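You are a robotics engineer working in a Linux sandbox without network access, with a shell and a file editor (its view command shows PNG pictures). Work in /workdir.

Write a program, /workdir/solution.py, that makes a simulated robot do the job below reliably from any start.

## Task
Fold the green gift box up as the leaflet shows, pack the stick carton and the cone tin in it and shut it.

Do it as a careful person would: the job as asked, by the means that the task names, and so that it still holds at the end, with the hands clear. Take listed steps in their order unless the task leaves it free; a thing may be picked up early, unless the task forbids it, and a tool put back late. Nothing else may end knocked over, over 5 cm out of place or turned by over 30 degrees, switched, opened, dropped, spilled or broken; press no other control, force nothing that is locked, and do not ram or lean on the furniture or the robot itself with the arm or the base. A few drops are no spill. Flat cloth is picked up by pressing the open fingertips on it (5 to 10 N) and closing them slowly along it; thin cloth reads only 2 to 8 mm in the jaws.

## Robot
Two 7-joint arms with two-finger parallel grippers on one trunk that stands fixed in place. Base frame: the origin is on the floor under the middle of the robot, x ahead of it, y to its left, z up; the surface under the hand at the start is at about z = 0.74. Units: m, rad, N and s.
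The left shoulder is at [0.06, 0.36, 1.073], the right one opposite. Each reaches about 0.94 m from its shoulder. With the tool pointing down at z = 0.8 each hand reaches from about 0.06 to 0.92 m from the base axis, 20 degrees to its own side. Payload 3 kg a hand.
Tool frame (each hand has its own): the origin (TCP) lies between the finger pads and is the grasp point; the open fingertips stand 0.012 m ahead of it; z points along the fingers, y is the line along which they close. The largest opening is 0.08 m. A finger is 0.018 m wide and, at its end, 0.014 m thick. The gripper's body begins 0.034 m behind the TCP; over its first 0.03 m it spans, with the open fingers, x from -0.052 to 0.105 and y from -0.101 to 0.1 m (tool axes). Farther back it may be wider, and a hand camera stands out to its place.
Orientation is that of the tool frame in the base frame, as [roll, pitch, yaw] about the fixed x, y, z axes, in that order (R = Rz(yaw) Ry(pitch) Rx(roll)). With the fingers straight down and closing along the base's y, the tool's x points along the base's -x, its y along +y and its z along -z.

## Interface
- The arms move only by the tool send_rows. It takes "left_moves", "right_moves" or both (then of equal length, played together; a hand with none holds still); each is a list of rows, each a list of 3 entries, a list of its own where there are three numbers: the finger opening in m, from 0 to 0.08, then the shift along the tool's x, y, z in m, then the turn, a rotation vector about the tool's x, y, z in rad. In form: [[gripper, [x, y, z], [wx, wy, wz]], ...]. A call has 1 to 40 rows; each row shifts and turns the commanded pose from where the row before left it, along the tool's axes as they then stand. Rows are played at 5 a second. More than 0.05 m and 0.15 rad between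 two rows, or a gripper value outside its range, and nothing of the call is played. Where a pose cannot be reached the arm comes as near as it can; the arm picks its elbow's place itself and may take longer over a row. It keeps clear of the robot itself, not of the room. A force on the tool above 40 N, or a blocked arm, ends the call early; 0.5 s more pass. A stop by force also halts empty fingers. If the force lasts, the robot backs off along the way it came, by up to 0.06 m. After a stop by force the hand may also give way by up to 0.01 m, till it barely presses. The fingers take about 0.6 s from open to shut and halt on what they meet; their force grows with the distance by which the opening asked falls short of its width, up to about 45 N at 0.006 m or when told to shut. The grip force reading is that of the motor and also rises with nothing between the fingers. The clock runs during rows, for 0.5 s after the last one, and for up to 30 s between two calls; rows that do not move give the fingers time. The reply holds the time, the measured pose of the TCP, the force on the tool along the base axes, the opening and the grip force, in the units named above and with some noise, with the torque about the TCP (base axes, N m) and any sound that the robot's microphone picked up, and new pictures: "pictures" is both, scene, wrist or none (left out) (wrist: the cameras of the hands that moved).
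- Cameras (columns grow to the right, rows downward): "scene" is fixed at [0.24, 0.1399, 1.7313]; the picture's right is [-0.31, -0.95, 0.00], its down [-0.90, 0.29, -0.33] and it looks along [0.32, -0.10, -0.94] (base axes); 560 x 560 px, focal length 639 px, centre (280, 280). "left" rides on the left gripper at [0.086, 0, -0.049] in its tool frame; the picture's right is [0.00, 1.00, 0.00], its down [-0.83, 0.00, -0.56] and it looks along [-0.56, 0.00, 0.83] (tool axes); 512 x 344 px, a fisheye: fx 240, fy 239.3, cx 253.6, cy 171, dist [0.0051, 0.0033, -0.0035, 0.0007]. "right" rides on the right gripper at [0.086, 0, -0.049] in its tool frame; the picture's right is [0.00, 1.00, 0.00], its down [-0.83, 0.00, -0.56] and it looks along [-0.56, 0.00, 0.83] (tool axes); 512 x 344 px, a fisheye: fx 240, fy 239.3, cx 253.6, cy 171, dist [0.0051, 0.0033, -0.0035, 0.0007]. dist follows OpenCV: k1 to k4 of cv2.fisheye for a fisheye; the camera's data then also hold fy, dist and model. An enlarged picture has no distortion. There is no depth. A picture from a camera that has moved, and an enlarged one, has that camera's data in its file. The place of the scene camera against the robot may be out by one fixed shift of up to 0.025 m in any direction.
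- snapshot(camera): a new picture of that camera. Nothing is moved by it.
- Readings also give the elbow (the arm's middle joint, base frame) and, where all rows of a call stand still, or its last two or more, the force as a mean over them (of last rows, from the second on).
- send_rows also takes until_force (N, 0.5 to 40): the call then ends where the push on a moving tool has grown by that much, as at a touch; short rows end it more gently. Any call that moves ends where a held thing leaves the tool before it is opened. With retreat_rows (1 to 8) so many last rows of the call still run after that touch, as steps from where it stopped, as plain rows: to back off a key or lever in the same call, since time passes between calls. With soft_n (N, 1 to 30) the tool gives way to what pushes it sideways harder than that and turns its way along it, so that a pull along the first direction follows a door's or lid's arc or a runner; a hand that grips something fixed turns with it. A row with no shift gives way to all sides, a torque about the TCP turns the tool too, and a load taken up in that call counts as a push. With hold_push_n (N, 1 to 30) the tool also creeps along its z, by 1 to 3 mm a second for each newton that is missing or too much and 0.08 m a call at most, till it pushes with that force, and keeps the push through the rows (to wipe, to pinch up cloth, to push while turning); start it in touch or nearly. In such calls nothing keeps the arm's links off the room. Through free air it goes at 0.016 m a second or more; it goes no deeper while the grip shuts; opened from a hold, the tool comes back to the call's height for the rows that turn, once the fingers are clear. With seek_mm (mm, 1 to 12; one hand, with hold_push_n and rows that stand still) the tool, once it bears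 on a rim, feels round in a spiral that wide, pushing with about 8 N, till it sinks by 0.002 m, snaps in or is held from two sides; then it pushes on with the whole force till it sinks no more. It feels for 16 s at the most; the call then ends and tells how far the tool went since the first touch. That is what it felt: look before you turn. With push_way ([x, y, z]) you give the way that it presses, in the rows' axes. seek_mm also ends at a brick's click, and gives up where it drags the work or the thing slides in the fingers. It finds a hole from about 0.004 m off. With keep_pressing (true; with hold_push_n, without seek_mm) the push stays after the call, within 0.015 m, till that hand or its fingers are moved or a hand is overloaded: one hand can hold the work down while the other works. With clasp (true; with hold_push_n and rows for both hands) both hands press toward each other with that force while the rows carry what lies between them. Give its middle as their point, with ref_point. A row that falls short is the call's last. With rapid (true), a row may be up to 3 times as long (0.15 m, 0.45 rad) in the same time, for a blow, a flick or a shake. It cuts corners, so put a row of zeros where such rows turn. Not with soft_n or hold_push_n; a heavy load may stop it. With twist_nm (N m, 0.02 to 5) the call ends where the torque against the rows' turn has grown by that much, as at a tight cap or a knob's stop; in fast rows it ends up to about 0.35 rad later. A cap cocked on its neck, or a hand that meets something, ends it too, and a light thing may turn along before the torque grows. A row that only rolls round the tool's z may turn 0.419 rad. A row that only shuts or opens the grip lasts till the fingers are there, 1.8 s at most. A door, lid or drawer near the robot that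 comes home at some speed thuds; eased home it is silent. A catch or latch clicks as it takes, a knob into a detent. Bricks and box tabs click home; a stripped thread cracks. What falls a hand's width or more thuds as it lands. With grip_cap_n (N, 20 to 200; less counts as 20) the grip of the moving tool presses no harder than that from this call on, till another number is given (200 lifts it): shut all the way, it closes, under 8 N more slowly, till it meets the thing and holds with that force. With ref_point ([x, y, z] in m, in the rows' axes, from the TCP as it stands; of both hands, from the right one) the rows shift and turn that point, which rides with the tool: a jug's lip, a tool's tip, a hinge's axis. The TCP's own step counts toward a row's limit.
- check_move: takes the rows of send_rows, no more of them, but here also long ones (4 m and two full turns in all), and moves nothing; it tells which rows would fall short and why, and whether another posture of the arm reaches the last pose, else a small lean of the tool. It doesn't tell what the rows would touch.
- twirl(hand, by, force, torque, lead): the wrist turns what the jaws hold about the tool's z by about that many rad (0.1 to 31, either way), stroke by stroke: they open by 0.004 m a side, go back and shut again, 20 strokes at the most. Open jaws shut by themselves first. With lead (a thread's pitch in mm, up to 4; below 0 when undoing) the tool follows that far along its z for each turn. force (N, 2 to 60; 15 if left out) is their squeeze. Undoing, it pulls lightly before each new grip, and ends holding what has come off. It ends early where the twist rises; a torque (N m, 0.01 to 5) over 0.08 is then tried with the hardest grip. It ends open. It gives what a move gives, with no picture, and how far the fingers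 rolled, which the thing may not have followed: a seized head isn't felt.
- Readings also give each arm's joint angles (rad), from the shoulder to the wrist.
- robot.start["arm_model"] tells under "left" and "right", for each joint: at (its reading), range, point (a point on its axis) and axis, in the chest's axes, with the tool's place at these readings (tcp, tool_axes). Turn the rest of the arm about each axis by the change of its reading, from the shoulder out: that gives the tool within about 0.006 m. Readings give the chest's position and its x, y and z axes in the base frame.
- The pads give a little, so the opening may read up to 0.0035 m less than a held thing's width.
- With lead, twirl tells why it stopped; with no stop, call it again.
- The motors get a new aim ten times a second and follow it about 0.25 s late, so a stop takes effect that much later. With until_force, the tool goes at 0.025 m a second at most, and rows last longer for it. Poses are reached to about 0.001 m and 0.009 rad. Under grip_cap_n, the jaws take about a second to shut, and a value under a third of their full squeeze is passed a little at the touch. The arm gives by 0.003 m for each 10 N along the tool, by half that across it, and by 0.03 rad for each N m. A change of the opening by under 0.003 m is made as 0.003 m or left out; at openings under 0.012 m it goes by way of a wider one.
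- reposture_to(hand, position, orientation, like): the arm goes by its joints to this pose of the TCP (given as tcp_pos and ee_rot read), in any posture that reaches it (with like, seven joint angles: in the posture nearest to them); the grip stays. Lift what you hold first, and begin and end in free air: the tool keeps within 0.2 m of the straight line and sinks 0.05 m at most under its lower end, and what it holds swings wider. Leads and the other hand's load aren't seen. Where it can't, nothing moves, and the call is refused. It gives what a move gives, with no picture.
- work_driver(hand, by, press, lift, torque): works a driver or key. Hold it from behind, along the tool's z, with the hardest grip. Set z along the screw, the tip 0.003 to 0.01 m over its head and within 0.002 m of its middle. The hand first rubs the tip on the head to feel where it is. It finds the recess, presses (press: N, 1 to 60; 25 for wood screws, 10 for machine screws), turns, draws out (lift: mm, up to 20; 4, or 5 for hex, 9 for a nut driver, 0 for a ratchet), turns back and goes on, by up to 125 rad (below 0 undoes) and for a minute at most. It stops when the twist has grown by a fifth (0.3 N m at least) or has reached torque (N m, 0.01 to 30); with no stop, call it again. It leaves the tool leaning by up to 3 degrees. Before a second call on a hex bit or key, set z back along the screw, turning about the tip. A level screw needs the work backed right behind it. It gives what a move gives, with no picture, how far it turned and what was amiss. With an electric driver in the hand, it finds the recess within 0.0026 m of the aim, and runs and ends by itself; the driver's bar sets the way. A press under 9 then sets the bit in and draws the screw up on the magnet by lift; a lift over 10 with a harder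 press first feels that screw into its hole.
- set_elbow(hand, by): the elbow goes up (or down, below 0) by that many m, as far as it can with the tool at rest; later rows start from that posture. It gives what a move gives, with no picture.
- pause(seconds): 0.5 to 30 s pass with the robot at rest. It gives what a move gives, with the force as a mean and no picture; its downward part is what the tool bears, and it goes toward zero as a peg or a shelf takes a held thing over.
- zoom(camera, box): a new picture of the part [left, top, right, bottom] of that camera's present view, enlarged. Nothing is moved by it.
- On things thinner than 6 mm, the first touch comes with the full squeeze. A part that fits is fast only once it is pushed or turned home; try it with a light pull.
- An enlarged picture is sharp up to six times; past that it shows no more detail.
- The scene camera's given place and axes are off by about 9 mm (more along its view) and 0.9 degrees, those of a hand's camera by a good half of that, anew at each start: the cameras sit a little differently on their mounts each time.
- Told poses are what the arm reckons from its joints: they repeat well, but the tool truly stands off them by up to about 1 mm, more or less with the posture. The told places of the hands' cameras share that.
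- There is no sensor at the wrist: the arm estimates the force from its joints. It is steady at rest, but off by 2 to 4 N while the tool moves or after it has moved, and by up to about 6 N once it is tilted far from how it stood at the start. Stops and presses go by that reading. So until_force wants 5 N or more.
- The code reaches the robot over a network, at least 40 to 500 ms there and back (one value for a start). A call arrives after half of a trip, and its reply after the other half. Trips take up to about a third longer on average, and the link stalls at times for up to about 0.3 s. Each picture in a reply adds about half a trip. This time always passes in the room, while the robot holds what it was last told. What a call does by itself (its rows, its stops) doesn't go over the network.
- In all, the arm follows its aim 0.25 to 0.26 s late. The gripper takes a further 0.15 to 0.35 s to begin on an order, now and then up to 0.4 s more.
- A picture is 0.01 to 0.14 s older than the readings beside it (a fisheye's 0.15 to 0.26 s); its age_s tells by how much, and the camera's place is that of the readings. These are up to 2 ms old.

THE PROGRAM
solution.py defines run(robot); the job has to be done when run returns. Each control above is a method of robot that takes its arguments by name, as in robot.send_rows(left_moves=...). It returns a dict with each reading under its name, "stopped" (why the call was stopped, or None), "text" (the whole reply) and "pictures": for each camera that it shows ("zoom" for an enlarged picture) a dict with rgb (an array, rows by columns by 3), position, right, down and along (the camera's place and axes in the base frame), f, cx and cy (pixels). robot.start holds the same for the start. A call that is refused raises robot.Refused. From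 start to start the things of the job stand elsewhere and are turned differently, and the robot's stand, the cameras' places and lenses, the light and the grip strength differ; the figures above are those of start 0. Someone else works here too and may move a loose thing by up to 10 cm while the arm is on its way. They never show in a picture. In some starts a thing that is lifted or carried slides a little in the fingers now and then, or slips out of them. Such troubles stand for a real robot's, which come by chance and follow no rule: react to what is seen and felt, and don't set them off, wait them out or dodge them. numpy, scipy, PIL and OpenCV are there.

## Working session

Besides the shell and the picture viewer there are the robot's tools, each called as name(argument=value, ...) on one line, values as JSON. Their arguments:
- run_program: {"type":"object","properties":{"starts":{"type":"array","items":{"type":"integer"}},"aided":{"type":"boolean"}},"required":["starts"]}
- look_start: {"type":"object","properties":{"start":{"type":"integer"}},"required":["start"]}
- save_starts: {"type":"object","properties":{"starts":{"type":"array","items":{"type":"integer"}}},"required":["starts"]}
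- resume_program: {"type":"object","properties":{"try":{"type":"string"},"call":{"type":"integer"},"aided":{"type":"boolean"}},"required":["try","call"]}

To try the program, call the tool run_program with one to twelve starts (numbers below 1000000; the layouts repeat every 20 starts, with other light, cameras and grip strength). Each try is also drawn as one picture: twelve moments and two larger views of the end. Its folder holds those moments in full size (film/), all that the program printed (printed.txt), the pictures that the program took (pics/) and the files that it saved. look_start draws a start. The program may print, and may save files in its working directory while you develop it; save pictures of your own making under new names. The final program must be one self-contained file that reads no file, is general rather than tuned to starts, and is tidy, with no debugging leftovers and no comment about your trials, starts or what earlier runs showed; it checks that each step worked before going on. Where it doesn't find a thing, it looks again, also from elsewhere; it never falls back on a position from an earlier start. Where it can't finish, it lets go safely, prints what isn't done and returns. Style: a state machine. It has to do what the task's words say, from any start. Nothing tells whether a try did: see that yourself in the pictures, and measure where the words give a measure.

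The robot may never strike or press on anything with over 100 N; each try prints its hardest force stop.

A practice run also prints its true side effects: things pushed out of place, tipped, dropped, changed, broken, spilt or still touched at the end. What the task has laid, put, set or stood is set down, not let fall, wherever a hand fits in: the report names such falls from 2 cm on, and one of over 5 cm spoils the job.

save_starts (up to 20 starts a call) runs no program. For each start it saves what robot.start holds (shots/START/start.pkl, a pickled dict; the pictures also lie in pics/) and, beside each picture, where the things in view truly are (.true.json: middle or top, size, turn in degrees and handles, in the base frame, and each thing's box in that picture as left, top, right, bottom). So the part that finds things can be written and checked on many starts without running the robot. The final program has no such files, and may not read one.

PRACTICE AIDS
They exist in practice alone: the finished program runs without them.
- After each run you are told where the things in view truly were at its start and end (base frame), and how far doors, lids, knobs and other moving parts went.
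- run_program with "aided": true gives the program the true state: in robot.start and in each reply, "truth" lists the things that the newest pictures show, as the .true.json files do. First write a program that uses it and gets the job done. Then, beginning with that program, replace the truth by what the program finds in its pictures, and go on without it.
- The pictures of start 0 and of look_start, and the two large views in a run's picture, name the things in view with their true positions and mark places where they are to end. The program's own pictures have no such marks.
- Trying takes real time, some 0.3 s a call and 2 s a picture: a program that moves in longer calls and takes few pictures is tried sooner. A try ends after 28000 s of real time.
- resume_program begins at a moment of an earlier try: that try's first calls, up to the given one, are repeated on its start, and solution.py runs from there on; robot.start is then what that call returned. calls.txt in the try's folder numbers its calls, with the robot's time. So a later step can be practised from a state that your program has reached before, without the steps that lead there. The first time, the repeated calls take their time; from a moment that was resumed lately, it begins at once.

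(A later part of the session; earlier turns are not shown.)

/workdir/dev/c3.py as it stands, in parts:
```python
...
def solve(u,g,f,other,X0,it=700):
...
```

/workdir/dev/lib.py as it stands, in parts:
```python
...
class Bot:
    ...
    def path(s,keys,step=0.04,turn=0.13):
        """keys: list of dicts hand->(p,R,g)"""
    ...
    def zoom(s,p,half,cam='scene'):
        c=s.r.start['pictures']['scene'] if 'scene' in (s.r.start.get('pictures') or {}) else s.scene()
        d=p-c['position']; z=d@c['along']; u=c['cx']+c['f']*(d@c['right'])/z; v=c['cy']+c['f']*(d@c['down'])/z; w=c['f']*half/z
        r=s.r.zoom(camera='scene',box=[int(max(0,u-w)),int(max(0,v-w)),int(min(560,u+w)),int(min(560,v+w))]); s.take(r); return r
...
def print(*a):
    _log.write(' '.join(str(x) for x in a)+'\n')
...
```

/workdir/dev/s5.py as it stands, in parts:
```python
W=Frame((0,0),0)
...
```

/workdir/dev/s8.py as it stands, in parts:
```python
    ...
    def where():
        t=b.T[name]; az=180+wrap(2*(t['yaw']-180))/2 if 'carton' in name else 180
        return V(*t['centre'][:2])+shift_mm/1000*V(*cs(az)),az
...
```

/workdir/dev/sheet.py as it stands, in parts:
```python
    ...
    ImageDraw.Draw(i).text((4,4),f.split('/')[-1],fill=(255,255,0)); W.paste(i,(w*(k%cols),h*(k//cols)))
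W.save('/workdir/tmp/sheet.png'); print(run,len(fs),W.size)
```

```bash
mkdir -p /workdir/src; cd /workdir/src; cat > p1_geom.py <<'E'
"""Folds the green gift box, packs the stick carton and the cone tin in it and shuts it.

Lengths are in mm and angles in degrees. World axes are the robot's, with z counted from
the table top. Box axes: the origin is under the middle of the base, X points to the box's
right, Y to the lid. Hands are named by their side s: -1 is the left one, +1 the right one.
"""
import re
from collections import namedtuple

import cv2
import numpy as np
from scipy.optimize import least_squares
from scipy.spatial.transform import Rotation

TABLE = np.array([0.0, 0.0, 740.0])
LEFT, RIGHT = -1, 1
NAME = {LEFT: "left", RIGHT: "right"}
ramp = np.interp


class Trouble(Exception):
    """A step did not go as it should."""


# ---------------------------------------------------------------- geometry

def vec(*values):
    return np.array(values, float)


def cs(angle):
    return np.array([np.cos(np.radians(angle)), np.sin(np.radians(angle))])


def wrap(angle, period=360.0):
    return (angle + period / 2) % period - period / 2


def turn(x=0.0, y=0.0, z=0.0):
    """The rotation by a rotation vector."""
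    return cv2.Rodrigues(np.radians(vec(x, y, z)))[0]


def unit(v):
    return v / np.linalg.norm(v, axis=-1, keepdims=True)


def along_outline(corners, step):
    """Evenly spaced points round a polygon, and the direction of the outline at each."""
    points, ways = [], []
    for a, b in zip(corners, np.roll(corners, -1, axis=0)):
        n = max(1, round(np.linalg.norm(b - a) / step))
        points += [a + (b - a) * (i + 0.5) / n for i in range(n)]
        ways += [unit(b - a)] * n
    return np.array(points), np.array(ways)


class Pose(namedtuple("Pose", "p R gap")):
    """A tool's place, axes and opening; a gap of None keeps the opening."""

    def moved(self, shift):
        return self._replace(p=self.p + shift)

    def raised(self, height):
        return self.moved(vec(0, 0, height))

    def drawn_back(self, length):
        return self.moved(-length * self.R[:, 2])

    def opened(self, gap):
        return self._replace(gap=gap)


def attitude(camera=-90.0, fwd=0.0, side=0.0):
    """Fingers down with the camera at an azimuth, then leaning towards -Y and towards +X."""
    return turn(x=fwd) @ turn(y=side) @ turn(z=camera) @ np.diag([1.0, -1.0, -1.0])


class Frame:
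    """Axes that lie on the table."""

    def __init__(self, x=0.0, y=0.0, yaw=0.0):
        self.o, self.yaw, self.R = vec(x, y, 0), yaw, turn(z=yaw)

    def world(self, *point):
        return self.o + self.R @ vec(*point)

    def local(self, point):
        return (point - self.o) @ self.R

    def tool(self, tips, axes, gap=None):
        """The pose that has the middle of the fingertips at a point."""
        return Pose(self.world(*(vec(*tips) - 12 * axes[:, 2])), self.R @ axes, gap)

    def hand(self, point, camera=-90.0, fwd=0.0, side=0.0, gap=None, touch=(0, 0)):
        """The same for the spot of the fingertips that lies `touch` off their middle."""
        tips = vec(*point) - turn(x=fwd) @ turn(y=side) @ vec(*touch, 0)
        return self.tool(tips, attitude(camera, fwd, side), gap)


WORLD = Frame()
FACING = Frame(yaw=-90)


# ---------------------------------------------------------------- the card

Panel = namedtuple("Panel", "parent hinge outward corners")
CARD = 3.0
SLOT = (-240, -120)


def _mirror(corners, sx, sy=1):
    return [(sx * x, sy * y) for x, y in corners]


def _symmetric(corners, sx, sy):
    return corners + _mirror(corners, sx, sy)[::-1]


def _panels():
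    ear = [(105, 59.5), (153.5, 59.5), (157, 63), (157, 99.5), (132, 113.3), (105, 115)]
    wing = [(97, 120), (110.8, 122.4), (123, 129.7), (133, 140), (141.3, 151.7), (149.8, 165.5),
            (149, 201.5), (97, 220)]
    tuck = [(92.4, 227.5), (92.4, 257.6), (90.6, 266.8), (85.4, 274.6), (77.6, 279.8), (68.4, 281.6)]
    front = [(105, -56.5), (105, -116.7), (10.5, -116.7), (7.4, -109.3), (2, -106.4)]
    panels = {
        "base": Panel(None, (0, 0), (0, 0), _symmetric([(108.2, -56.5), (108.2, 56.5)], -1, 1)),
        "front": Panel("base", (0, -56.5), (0, -1), _symmetric(front, -1, 1)),
        "back": Panel("base", (0, 56.5), (0, 1), _symmetric([(105, 56.5), (105, 117.7)], -1, 1)),
        "lid": Panel("back", (0, 117.7), (0, 1), _symmetric([(97, 117.7), (97, 227.5)], -1, 1)),
        "tuck": Panel("lid", (0, 227.5), (0, 1), _symmetric(tuck, -1, 1)),
    }
    for s, side in NAME.items():
        for name, parent, x, corners in (
                ("front ear", "front", 105, _mirror(ear, 1, -1)),
                ("back ear", "back", 105, ear),
                ("wing", "lid", 97, wing),
                ("outer", "base", 108.2, _symmetric([(108.2, 57.8), (169.4, 57.8)], 1, -1)),
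                ("top", f"{side} outer", 169.4, _symmetric([(169.4, 55), (176.1, 55)], 1, -1)),
                ("inner", f"{side} top", 176.1, _symmetric([(176.1, 53.8), (234.5, 50.7)], 1, -1))):
            panels[f"{side} {name}"] = Panel(parent, (s * x, 0), (s, 0), _mirror(corners, s))
    for name, panel in panels.items():
        corners = np.array(panel.corners, np.float32)
        if cv2.contourArea(corners, oriented=True) < 0:
            corners = corners[::-1]
        panels[name] = panel._replace(corners=corners.astype(float))
    return panels


PANELS = _panels()


def _panel_map():
    """Which panel lies at each square millimetre of the flat card."""
    image = np.full((410, 480), -1, np.int32)
    for i, panel in enumerate(PANELS.values()):
        cv2.fillPoly(image, [np.round(16 * (panel.corners - SLOT)).astype(np.int32)], i, shift=4)
    return image


PANEL_MAP = _panel_map()


def panel_at(xy):
    ij = np.round(np.nan_to_num(xy - SLOT, nan=-1)).clip(0, (479, 409)).astype(int)
    return PANEL_MAP[ij[:, 1], ij[:, 0]]


def _samples():
    """Points on the panels' outlines and on their faces, each with its panel's number."""
    edges = []
    for i, panel in enumerate(PANELS.values()):
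        xy, way = along_outline(panel.corners, 5.0)
        out = np.c_[way[:, 1], -way[:, 0]]
        neighbour = panel_at(xy + 1.5 * out)
        kin = [j for j, (name, other) in enumerate(PANELS.items())
               if name == panel.parent or other.parent == list(PANELS)[i]]
        edges.append(np.c_[np.full(len(xy), i), xy, out, ~np.isin(neighbour, kin)])
    edges = np.vstack(edges)
    grid = np.mgrid[-228:229:19, -108:280:19].reshape(2, -1).T.astype(float)
    grid = grid[panel_at(grid) >= 0]
    return edges[:, 0].astype(int), edges[:, 1:3], edges[:, 3:5], edges[:, 5] > 0, panel_at(grid), grid


EDGE_PANEL, EDGE_XY, EDGE_OUT, EDGE_CUT, FACE_PANEL, FACE_XY = _samples()


def arrange(state):
    """Rotations and shifts that take each panel of the flat card to its place in the world.

    A state holds the box's x, y and yaw, and the angle of each panel that is folded.
    """
    placed = {}
    for name, panel in PANELS.items():
        if panel.parent is None:
            placed[name] = turn(z=state["yaw"]), vec(state["x"], state["y"], 0)
            continue
        R, t = placed[panel.parent]
        angle, hinge = state.get(name, 0.0), vec(*panel.hinge, CARD / 2)
        fold = turn(angle * panel.outward[1], -angle * panel.outward[0])
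        placed[name] = R @ fold, R @ (hinge - fold @ hinge) + t
    return np.array([R for R, _ in placed.values()]), np.array([t for _, t in placed.values()])


def place(arranged, panels, points):
    return np.einsum("nij,nj->ni", arranged[0][panels], points) + arranged[1][panels]


E
cat > p2_vision.py <<'E'
# ---------------------------------------------------------------- seeing

def hand_blocks(gap):
    """Blocks that cover a hand, as low and high corners in its tool axes."""
    h = gap / 2
    blocks = [((-23, -104, -160), (23, 104, -31)), ((-55, -55, -290), (55, 55, -43))]
    for y0, y1, z0, z1 in ((h - 2, h + 17, -10, 14), (h, h + 28, -34, -6)):
        blocks += [((-13, y0, z0), (13, y1, z1)), ((-13, -y1, z0), (13, -y0, z1))]
    return np.array(blocks, float)


class View:
    """One picture, with its camera and the hands as they stood."""

    def __init__(self, picture, side, hands):
        self.side, self.hands = side, hands
        self.rgb = picture["rgb"].astype(np.float32)
        self.origin = 1000 * np.asarray(picture["position"], float) - TABLE
        axes = np.column_stack([picture[k] for k in ("right", "down", "along")])
        self.axes = Rotation.from_matrix(axes).as_matrix()
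        self.focal = vec(picture["f"], picture.get("fy", picture["f"]))
        self.centre = vec(picture["cx"], picture["cy"])
        self.dist = picture["dist"] if picture.get("model") == "fisheye" else None
        r, g, b = cv2.split(cv2.GaussianBlur(self.rgb, (0, 0), 0.7))
        self.lit = np.maximum(np.maximum(r, g), b) > 14
        self.greenness = (g - np.maximum(r, b)) / (g + 12)
        self.green = g - 0.75 * r - 0.25 * b

    def camera(self, state):
        """The camera's place and axes, with the error of its mount taken out."""
        error = vec(*(state.get((self.side, i), 0.0) for i in range(6)))
        return self.origin + self.axes @ error[:3], self.axes @ turn(*error[3:])

    def _bend(self, theta):
        if self.dist is None:
            return np.tan(np.minimum(theta, 1.5))
        return theta * (1 + sum(k * theta ** (2 * i + 2) for i, k in enumerate(self.dist)))

    def project(self, state, points):
        origin, axes = self.camera(state)
        q = (points - origin) @ axes
        off_axis = np.hypot(q[..., 0], q[..., 1]) + 1e-9
        scale = self._bend(np.arctan2(off_axis, q[..., 2])) / off_axis
        return self.centre + self.focal * q[..., :2] * scale[..., None]

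    def rays(self, state, pixels):
        m = (pixels - self.centre) / self.focal
        radius = np.hypot(m[:, 0], m[:, 1]) + 1e-9
        table = np.linspace(0, 1.5, 600)
        theta = ramp(radius, self._bend(table), table)
        return np.c_[m * (np.sin(theta) / radius)[:, None], np.cos(theta)] @ self.camera(state)[1].T

    def inside(self, pixels, margin=3):
        ok = ((pixels >= margin) & (pixels <= vec(*self.rgb.shape[1::-1]) - 1 - margin)).all(axis=-1)
        if self.dist is not None:
            ok &= np.linalg.norm((pixels - self.centre) / self.focal, axis=-1) < 1.04
        return ok

    def hidden(self, state, points):
        """Which points lie behind a hand."""
        origin, hidden = self.camera(state)[0], np.zeros(len(points), bool)
        for hand in self.hands.values():
            start, way = (origin - hand.p) @ hand.R, (points - origin) @ hand.R + 1e-9
            for block in hand_blocks(hand.gap):
                t = (block[:, None, :] - start) / way
                enter, leave = t.min(axis=0).max(axis=1), t.max(axis=0).min(axis=1)
                hidden |= (enter < leave) & (enter < 1) & (leave > 0)
        return hidden

    def sample(self, image, pixels):
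        flat = pixels.reshape(-1, pixels.shape[-2], 2).astype(np.float32)
        return cv2.remap(image, flat, None, cv2.INTER_LINEAR).reshape(pixels.shape[:-1])

    def evidence(self, state):
        """An image with +1 for green card, -1 for anything else and 0 where nothing is known."""
        h, w = self.lit.shape
        pixels = np.mgrid[0:w:4, 0:h:4].T.reshape(-1, 2) + 1.5
        far = self.camera(state)[0] + 900 * self.rays(state, pixels)
        known = (self.inside(pixels, 0) & ~self.hidden(state, far)).reshape(-(-h // 4), -1)
        known = cv2.resize(known.astype(np.float32), (w, h), interpolation=cv2.INTER_NEAREST)
        return np.where(self.greenness > GREEN, 1, -1).astype(np.float32) * known * self.lit


GREEN = 0.10


def card_distance(arranged, origin, rays):
    """How far each ray runs before it meets a face of the card."""
    nearest = np.full(len(rays), np.inf)
    for i, (R, t) in enumerate(zip(*arranged)):
        start, way = (origin - t) @ R, rays @ R
        reach = ((CARD if start[2] > CARD / 2 else 0) - start[2]) / (way[:, 2] + 1e-12)
        hit = (reach > 0) & (panel_at(start[:2] + reach[:, None] * way[:, :2]) == i)
        nearest = np.where(hit, np.minimum(nearest, reach), nearest)
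    return nearest


Matches = namedtuple("Matches", "panels points pixels normals weights found")


def match_edges(view, state, reach):
    """Pairs the card's edges that should show in a view with the nearest end of the green."""
    arranged, origin = arrange(state), view.camera(state)[0]
    upper = np.einsum("ni,ni->n", origin - arranged[1], arranged[0][:, :, 2]) > CARD / 2
    height = np.where(upper[EDGE_PANEL], CARD, 0.0)
    points, outward = np.c_[EDGE_XY, height], np.c_[EDGE_OUT, 0 * height]

    def pixels_of(shift):
        return view.project(state, place(arranged, EDGE_PANEL, points + shift))

    world, pixels = place(arranged, EDGE_PANEL, points), pixels_of(0)
    way = pixels_of(np.cross(outward, (0, 0, 1))) - pixels
    normals = unit(np.c_[way[:, 1], -way[:, 0]] + 1e-9)
    spread = np.sum((pixels - pixels_of(-10 * outward)) * normals, axis=1)
    normals *= np.sign(spread)[:, None]
    cut_face = np.sum((pixels_of(np.outer(CARD - 2 * height, (0, 0, 1))) - pixels) * normals, axis=1)
    distance = np.linalg.norm(world - origin, axis=1)
    usable = view.inside(pixels) & (abs(spread) > 2.0) & ~view.hidden(state, world)
    usable &= card_distance(arranged, origin, unit(world - origin)) > distance - 5
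    free = np.ones(len(pixels), bool)
    for offset in (1.5, 4.0):
        free &= np.isinf(card_distance(arranged, origin, view.rays(state, pixels + offset * normals)))
    usable &= free | (EDGE_CUT & (cut_face > 1.8))
    pixels, normals = pixels[usable], normals[usable]
    if not len(pixels):
        return Matches(EDGE_PANEL[usable], points[usable], pixels, normals, np.zeros(0), np.zeros(0, bool))

    offsets = np.arange(-reach - 2, reach + 2.1, 0.5)
    line = pixels[:, None, :] + offsets[None, :, None] * normals[:, None, :]
    green, greenness = view.sample(view.green, line), view.sample(view.greenness, line)
    drop = green[:, 2:-6] - green[:, 6:-2]
    ends = (greenness[:, :-8] > GREEN) & (np.minimum(greenness[:, 6:-2], greenness[:, 8:]) < GREEN)
    ends &= view.inside(line[:, 8:], 1) & (drop > 1.5)
    ends[:, 1:-1] &= (drop[:, 1:-1] >= drop[:, :-2]) & (drop[:, 1:-1] >= drop[:, 2:])
    ends[:, [0, -1]] = False
    best = np.argmax(ends * drop / (1 + (2 * offsets[4:-4] / reach) ** 2), axis=1).clip(1, drop.shape[1] - 2)
    before, peak, after = (drop[np.arange(len(best)), best + k] for k in (-1, 0, 1))
    offset = offsets[4:-4][best] + (0.25 * (before - after) / (before - 2 * peak + after - 1e-6)).clip(-0.5, 0.5)
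    blur = np.where(EDGE_CUT, 0.4, 1.2)[usable] * view.focal[0] / distance[usable]
    return Matches(EDGE_PANEL[usable], points[usable], pixels + offset[:, None] * normals, normals,
                   1 / np.hypot(0.5, blur), ends.any(axis=1))


def misfit(view, state, arranged, matches):
    seen = view.project(state, place(arranged, matches.panels, matches.points))
    return np.sum((seen - matches.pixels) * matches.normals, axis=1) * matches.weights


def fit_card(views, state, doubt, reaches=(12, 7, 4, 3, 2.5)):
    """Adjusts the entries of the state named in `doubt`, which gives how far each may be off."""
    keys, spread = list(doubt), vec(*doubt.values())
    prior = vec(*(state.get(k, 0.0) for k in keys))
    x = prior.copy()

    def state_of(values):
        return {**state, **dict(zip(keys, values))}

    for reach in reaches:
        matches = [match_edges(view, state_of(x), reach) for view in views]
        matches = [Matches(*(column[m.found] for column in m)) for m in matches]

        def errors(values):
            trial = state_of(values)
            arranged = arrange(trial)
            return np.concatenate([misfit(v, trial, arranged, m) for v, m in zip(views, matches)])

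        for _ in range(2):
            error = errors(x)
            slope = np.array([errors(x + step) - error for step in 0.01 * np.eye(len(x))]).T / 0.01
            weight = 0.15 / (1 + (error / (0.4 * reach)) ** 2) ** 2
            normal = slope.T @ (weight[:, None] * slope) + np.diag(spread ** -2)
            x = x - np.linalg.solve(normal, slope.T @ (weight * error) + (x - prior) / spread ** 2)
    return state_of(x)


def support(views, state, names=None):
    """How many edge points of these panels are seen where the state has them, and of how many."""
    numbers = [i for i, name in enumerate(PANELS) if names is None or name in names]
    arranged, hits, count = arrange(state), 0, 0
    for view in views:
        matches = match_edges(view, state, 3)
        mine = np.isin(matches.panels, numbers)
        hits += np.sum(mine & matches.found & (abs(misfit(view, state, arranged, matches)) < 2.2))
        count += np.sum(mine)
    return hits, count


def agreement(views, state, names=None):
    hits, count = support(views, state, names)
    return hits / max(count, 12)


def search_card(views, state, span, yaw_span):
    """The place within reach of the state's at which the card covers the most green."""
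    shape = place(arrange({**state, "x": 0, "y": 0, "yaw": 0}), FACE_PANEL, np.c_[FACE_XY, 0 * FACE_PANEL + 1.5])
    evidence = [cv2.blur(view.evidence(state), (5, 5)) for view in views]
    step, yaw_step = span / 14, min(7.5, yaw_span / 3)
    for count, yaw_count in ((14, round(yaw_span / yaw_step)), (4, 3), (4, 3)):
        spots = step * np.mgrid[-count:count + 1, -count:count + 1, 0:1].reshape(3, -1).T
        spots += (state["x"], state["y"], 0)
        yaws = state["yaw"] + yaw_step * np.arange(-yaw_count, yaw_count + 1)
        scores = [sum(view.sample(image, view.project(state, spots[:, None] + shape @ turn(z=yaw).T)).sum(axis=1)
                      for view, image in zip(views, evidence)) for yaw in yaws]
        i, j = np.unravel_index(np.argmax(scores), np.shape(scores))
        state = {**state, "x": spots[j, 0], "y": spots[j, 1], "yaw": wrap(yaws[i])}
        step, yaw_step = step / 3, yaw_step / 2.5
    return state


def scan_fold(views, state, name, angles):
    """The angle at which a panel's edges are borne out best."""
    carried = [name]
    for other, panel in PANELS.items():
        if panel.parent in carried:
            carried.append(other)

    def score(angle):
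        hits, count = support(views, {**state, name: angle}, carried)
        return hits - 0.4 * count

    return {**state, name: float(max(angles, key=score))}


E
cat > ../dev/vt.py <<'E'
import json,glob,sys,os,time,builtins
from PIL import Image
for f in ('p1_geom.py','p2_vision.py','p2b_things.py'):
    if os.path.exists('/workdir/src/'+f): exec(open('/workdir/src/'+f).read())
np.set_printoptions(precision=2,suppress=True,linewidth=170)
def load(f,gap=80):
    d=json.load(open(f.replace('.png','.json'))); d['rgb']=np.array(Image.open(f).convert('RGB'))
    side={'left':-1,'right':1}.get(f.split('_')[-1][:-4],0); hands={}
    if side:
        A=np.column_stack([d[k] for k in ('right','down','along')]); C=np.array([[0,1,0],[-.8262,0,-.5633],[-.5633,0,.8262]]).T
        R=A@C.T; hands={side:Pose(1000*np.array(d['position'])-TABLE-R@vec(86,0,-49),R,gap)}
    return View(d,side,hands)
def overlay(v,st,k=2):
    im=cv2.resize(v.rgb.astype(np.uint8),None,fx=k,fy=k,interpolation=cv2.INTER_CUBIC); m=match_edges(v,st,3); A=arrange(st)
    px=v.project(st,place(A,m.panels,m.points)); e=misfit(v,st,A,m)
    for p,f,r in zip(px,m.found,e): cv2.circle(im,tuple(np.round(((p+.5)*k-.5)*16).astype(int)),20,(0,255,255) if f and abs(r)<2.2 else (255,0,0),-1,cv2.LINE_AA,4)
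    return im
def sheet(ims,cols=2,name='/workdir/tmp/sheet.png'):
    h=max(i.shape[0] for i in ims); w=max(i.shape[1] for i in ims); W=np.zeros((h*-(-len(ims)//cols),w*cols,3),np.uint8)
    for k,i in enumerate(ims): W[h*(k//cols):h*(k//cols)+i.shape[0],w*(k%cols):w*(k%cols)+i.shape[1]]=i
    Image.fromarray(W).save(name)
MOUNT={(s,i):(5. if i<3 else .6) for s in NAME for i in range(6)}
def cal(st): return ' '.join(str(vec(*(st.get((s,i),0) for i in range(6)))) for s in NAME)
E
cat > ../dev/v1.py <<'E'
exec(open('/workdir/dev/vt.py').read())
for run in ('079_start2','079_start7','079_start16'):
    fs=sorted(f for f in glob.glob(f'/workdir/runs/{run}/pics/*t.png') if '/000' not in f); vs=[load(f) for f in fs]
    print(run,open(f'/workdir/runs/{run}/log.txt').readline().strip()); t=time.time()
    st=search_card(vs[:2],{'x':520,'y':0,'yaw':0},350,180); print(' coarse',st,time.time()-t)
    st=fit_card(vs[:2],st,{'x':30,'y':30,'yaw':10}); print(' two',vec(st['x'],st['y'],st['yaw']),agreement(vs[:2],st))
    for sel in (vs[:8],[vs[i] for i in (0,1,2,3,5,6)],[vs[i] for i in (0,1,3,4,6,7)]):
        s2=fit_card(sel,st,{'x':30,'y':30,'yaw':10,**MOUNT},(14,10,7,4,3,2.5)); print(' all',vec(s2['x'],s2['y'],s2['yaw']),cal(s2),np.array([agreement([v],s2) for v in vs[:8]]),round(time.time()-t,1))
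        print('    single',*[vec(*(q[k]-s2[k] for k in ('x','y','yaw'))) for q in (fit_card([v],s2,{'x':30,'y':30,'yaw':10}) for v in vs[:8])])
sheet([overlay(vs[i],s2) for i in (0,2,3,7)])
E
python3 ../dev/v1.py
```

```text
079_start2 [0.4999 0.0334 0.74  ] 140.0894720305152
 coarse {'x': np.float64(497.77777777777777), 'y': np.float64(27.77777777777778), 'yaw': np.float64(140.7)} 4.435955047607422
 two [499.64  30.23 140.24] 0.6567164179104478
 all [499.65  33.18 140.14] [-1.49  1.71  2.44 -0.38 -0.01  0.01] [ 2.44 -1.71 -2.79 -0.03  0.14  0.29] [0.98 0.97 0.91 0.73 0.94 0.96 0.98 0.95] 5.7
    single [-0.11 -0.29  0.11] [-0.64  0.32 -0.03] [ 1.16 -0.77  0.12] [ 1.22 -2.09  0.11] [-0.01 -0.48 -0.04] [ 0.38  0.44 -0.17] [ 0.49  0.34 -0.14] [-0.37  0.78 -0.03]
 all [499.72  32.82 140.24] [-2.    1.11  2.85 -0.47 -0.03 -0.03] [ 3.14 -1.76 -2.65 -0.02  0.12  0.2 ] [0.97 0.89 0.97 0.91 0.91 0.91 0.95 0.88] 7.3
    single [ 0.02 -0.5   0.04] [-1.22  1.13 -0.04] [ 0.45 -0.44  0.04] [ 0.81 -0.9   0.09] [-0.13 -0.94 -0.08] [-0.3   0.77 -0.17] [ 0.39  0.19 -0.16] [-0.55  1.67 -0.06]
 all [499.32  33.31 140.21] [-1.08  1.21  2.06 -0.41 -0.01 -0.03] [ 2.11 -1.22 -2.73 -0.02  0.15  0.23] [0.98 0.98 0.87 0.6  0.93 0.97 0.95 0.99] 8.9
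    single [-0.   -0.12  0.07] [-0.17 -0.02 -0.04] [ 1.82 -0.45  0.11] [ 1.92 -2.43  0.08] [-0.08 -0.2  -0.05] [ 0.93  0.76 -0.17] [ 0.43  0.6  -0.16] [ 0.35  0.41 -0.04]
079_start7 [ 0.5459 -0.1054  0.74  ] -77.44134189023708
 coarse {'x': np.float64(547.7777777777778), 'y': np.float64(-105.55555555555556), 'yaw': np.float64(-78.0)} 5.023635625839233
 two [ 551.84 -103.72  -76.36] 0.5798479087452472
 all [ 546.03 -106.17  -77.38] [ 2.09 -1.61 -3.3  -0.17 -0.13  0.96] [-0.48  2.63  2.09 -0.46  0.18  0.23] [0.96 0.55 0.97 0.95 0.95 0.92 0.76 0.65] 6.0
    single [-0.27  1.06  0.  ] [-3.45 -1.01  0.01] [-0.21  0.24  0.  ] [-0.12  0.05  0.01] [ 0.02  0.11 -0.02] [ 0.15 -0.69 -0.09] [ 1.11 -1.57 -0.18] [ 1.27 -1.07 -0.11]
 all [ 544.96 -106.05  -77.63] [ 2.13  0.02 -2.82 -0.02 -0.24  1.18] [ 0.93  5.12  2.58 -0.3   0.13  0.45] [0.98 0.99 0.96 0.94 0.6  0.96 0.74 0.25] 7.0
    single [0.01 0.05 0.02] [-0.58 -0.18  0.02] [ 0.17 -0.46  0.03] [0.05 0.58 0.04] [ 1.93 -0.18 -0.01] [ 0.04  0.94 -0.06] [ 0.2  -2.22 -0.15] [ 4.    0.29 -0.07]
 all [ 546.05 -106.1   -77.38] [ 1.94 -1.63 -3.42 -0.17 -0.13  0.96] [ 0.17  1.87  1.4  -0.53  0.14  0.25] [0.96 0.56 0.97 0.95 0.94 0.83 0.62 0.72] 8.4
    single [-0.26  0.81  0.  ] [-3.64 -0.79 -0.  ] [-0.36  0.2   0.01] [-0.14  0.16  0.02] [-0.01 -0.13 -0.01] [-0.19 -1.36 -0.11] [ 1.73 -2.23 -0.15] [ 0.66 -1.07 -0.12]
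079_start16 [ 0.5098 -0.0693  0.74  ] 120.17281224617643
 coarse {'x': np.float64(506.11111111111114), 'y': np.float64(-72.22222222222223), 'yaw': np.float64(120.0)} 4.89992094039917
 two [507.72 -72.49 120.16] 0.5854838709677419
 all [508.47 -68.38 120.3 ] [ 0.16 -0.08 -2.53 -0.03  0.53 -0.02] [-0.29  0.31 -8.97 -0.25  0.2  -1.51] [0.97 0.99 0.93 0.91 0.96 0.99 0.92 0.78] 6.0
    single [-0.31  0.23  0.04] [-0.39  0.02 -0.02] [0.19 0.31 0.12] [-0.49  0.3   0.07] [ 0.07 -0.16 -0.08] [ 0.35  0.04 -0.13] [ 0.45 -0.84  0.01] [ 1.13 -0.34  0.04]
 all [508.18 -68.27 120.33] [ 0.02  0.08 -2.15 -0.    0.52  0.01] [ 0.18  0.71 -9.01 -0.21  0.16 -1.56] [0.97 1.   0.94 0.95 0.94 0.98 0.91 0.72] 7.5
    single [-0.18  0.02 -0.02] [-0.15  0.1   0.  ] [0.21 0.06 0.05] [-0.34  0.38  0.01] [ 0.35 -0.55 -0.17] [ 0.44  0.02 -0.11] [ 0.58 -1.14  0.  ] [ 1.64 -0.27  0.05]
 all [508.48 -68.52 120.33] [ 0.53  0.   -2.67  0.    0.51 -0.08] [ 0.21 -0.2  -9.01 -0.34  0.1  -1.5 ] [0.97 1.   0.97 0.91 0.97 0.98 0.96 0.78] 8.8
    single [-0.31  0.32  0.04] [-0.12 -0.2  -0.05] [0.37 0.67 0.13] [-0.36  0.3   0.09] [-0.08  0.15 -0.05] [ 0.54  0.18 -0.23] [ 0.44 -0.54 -0.06] [ 1.19 -0.24  0.03]
```

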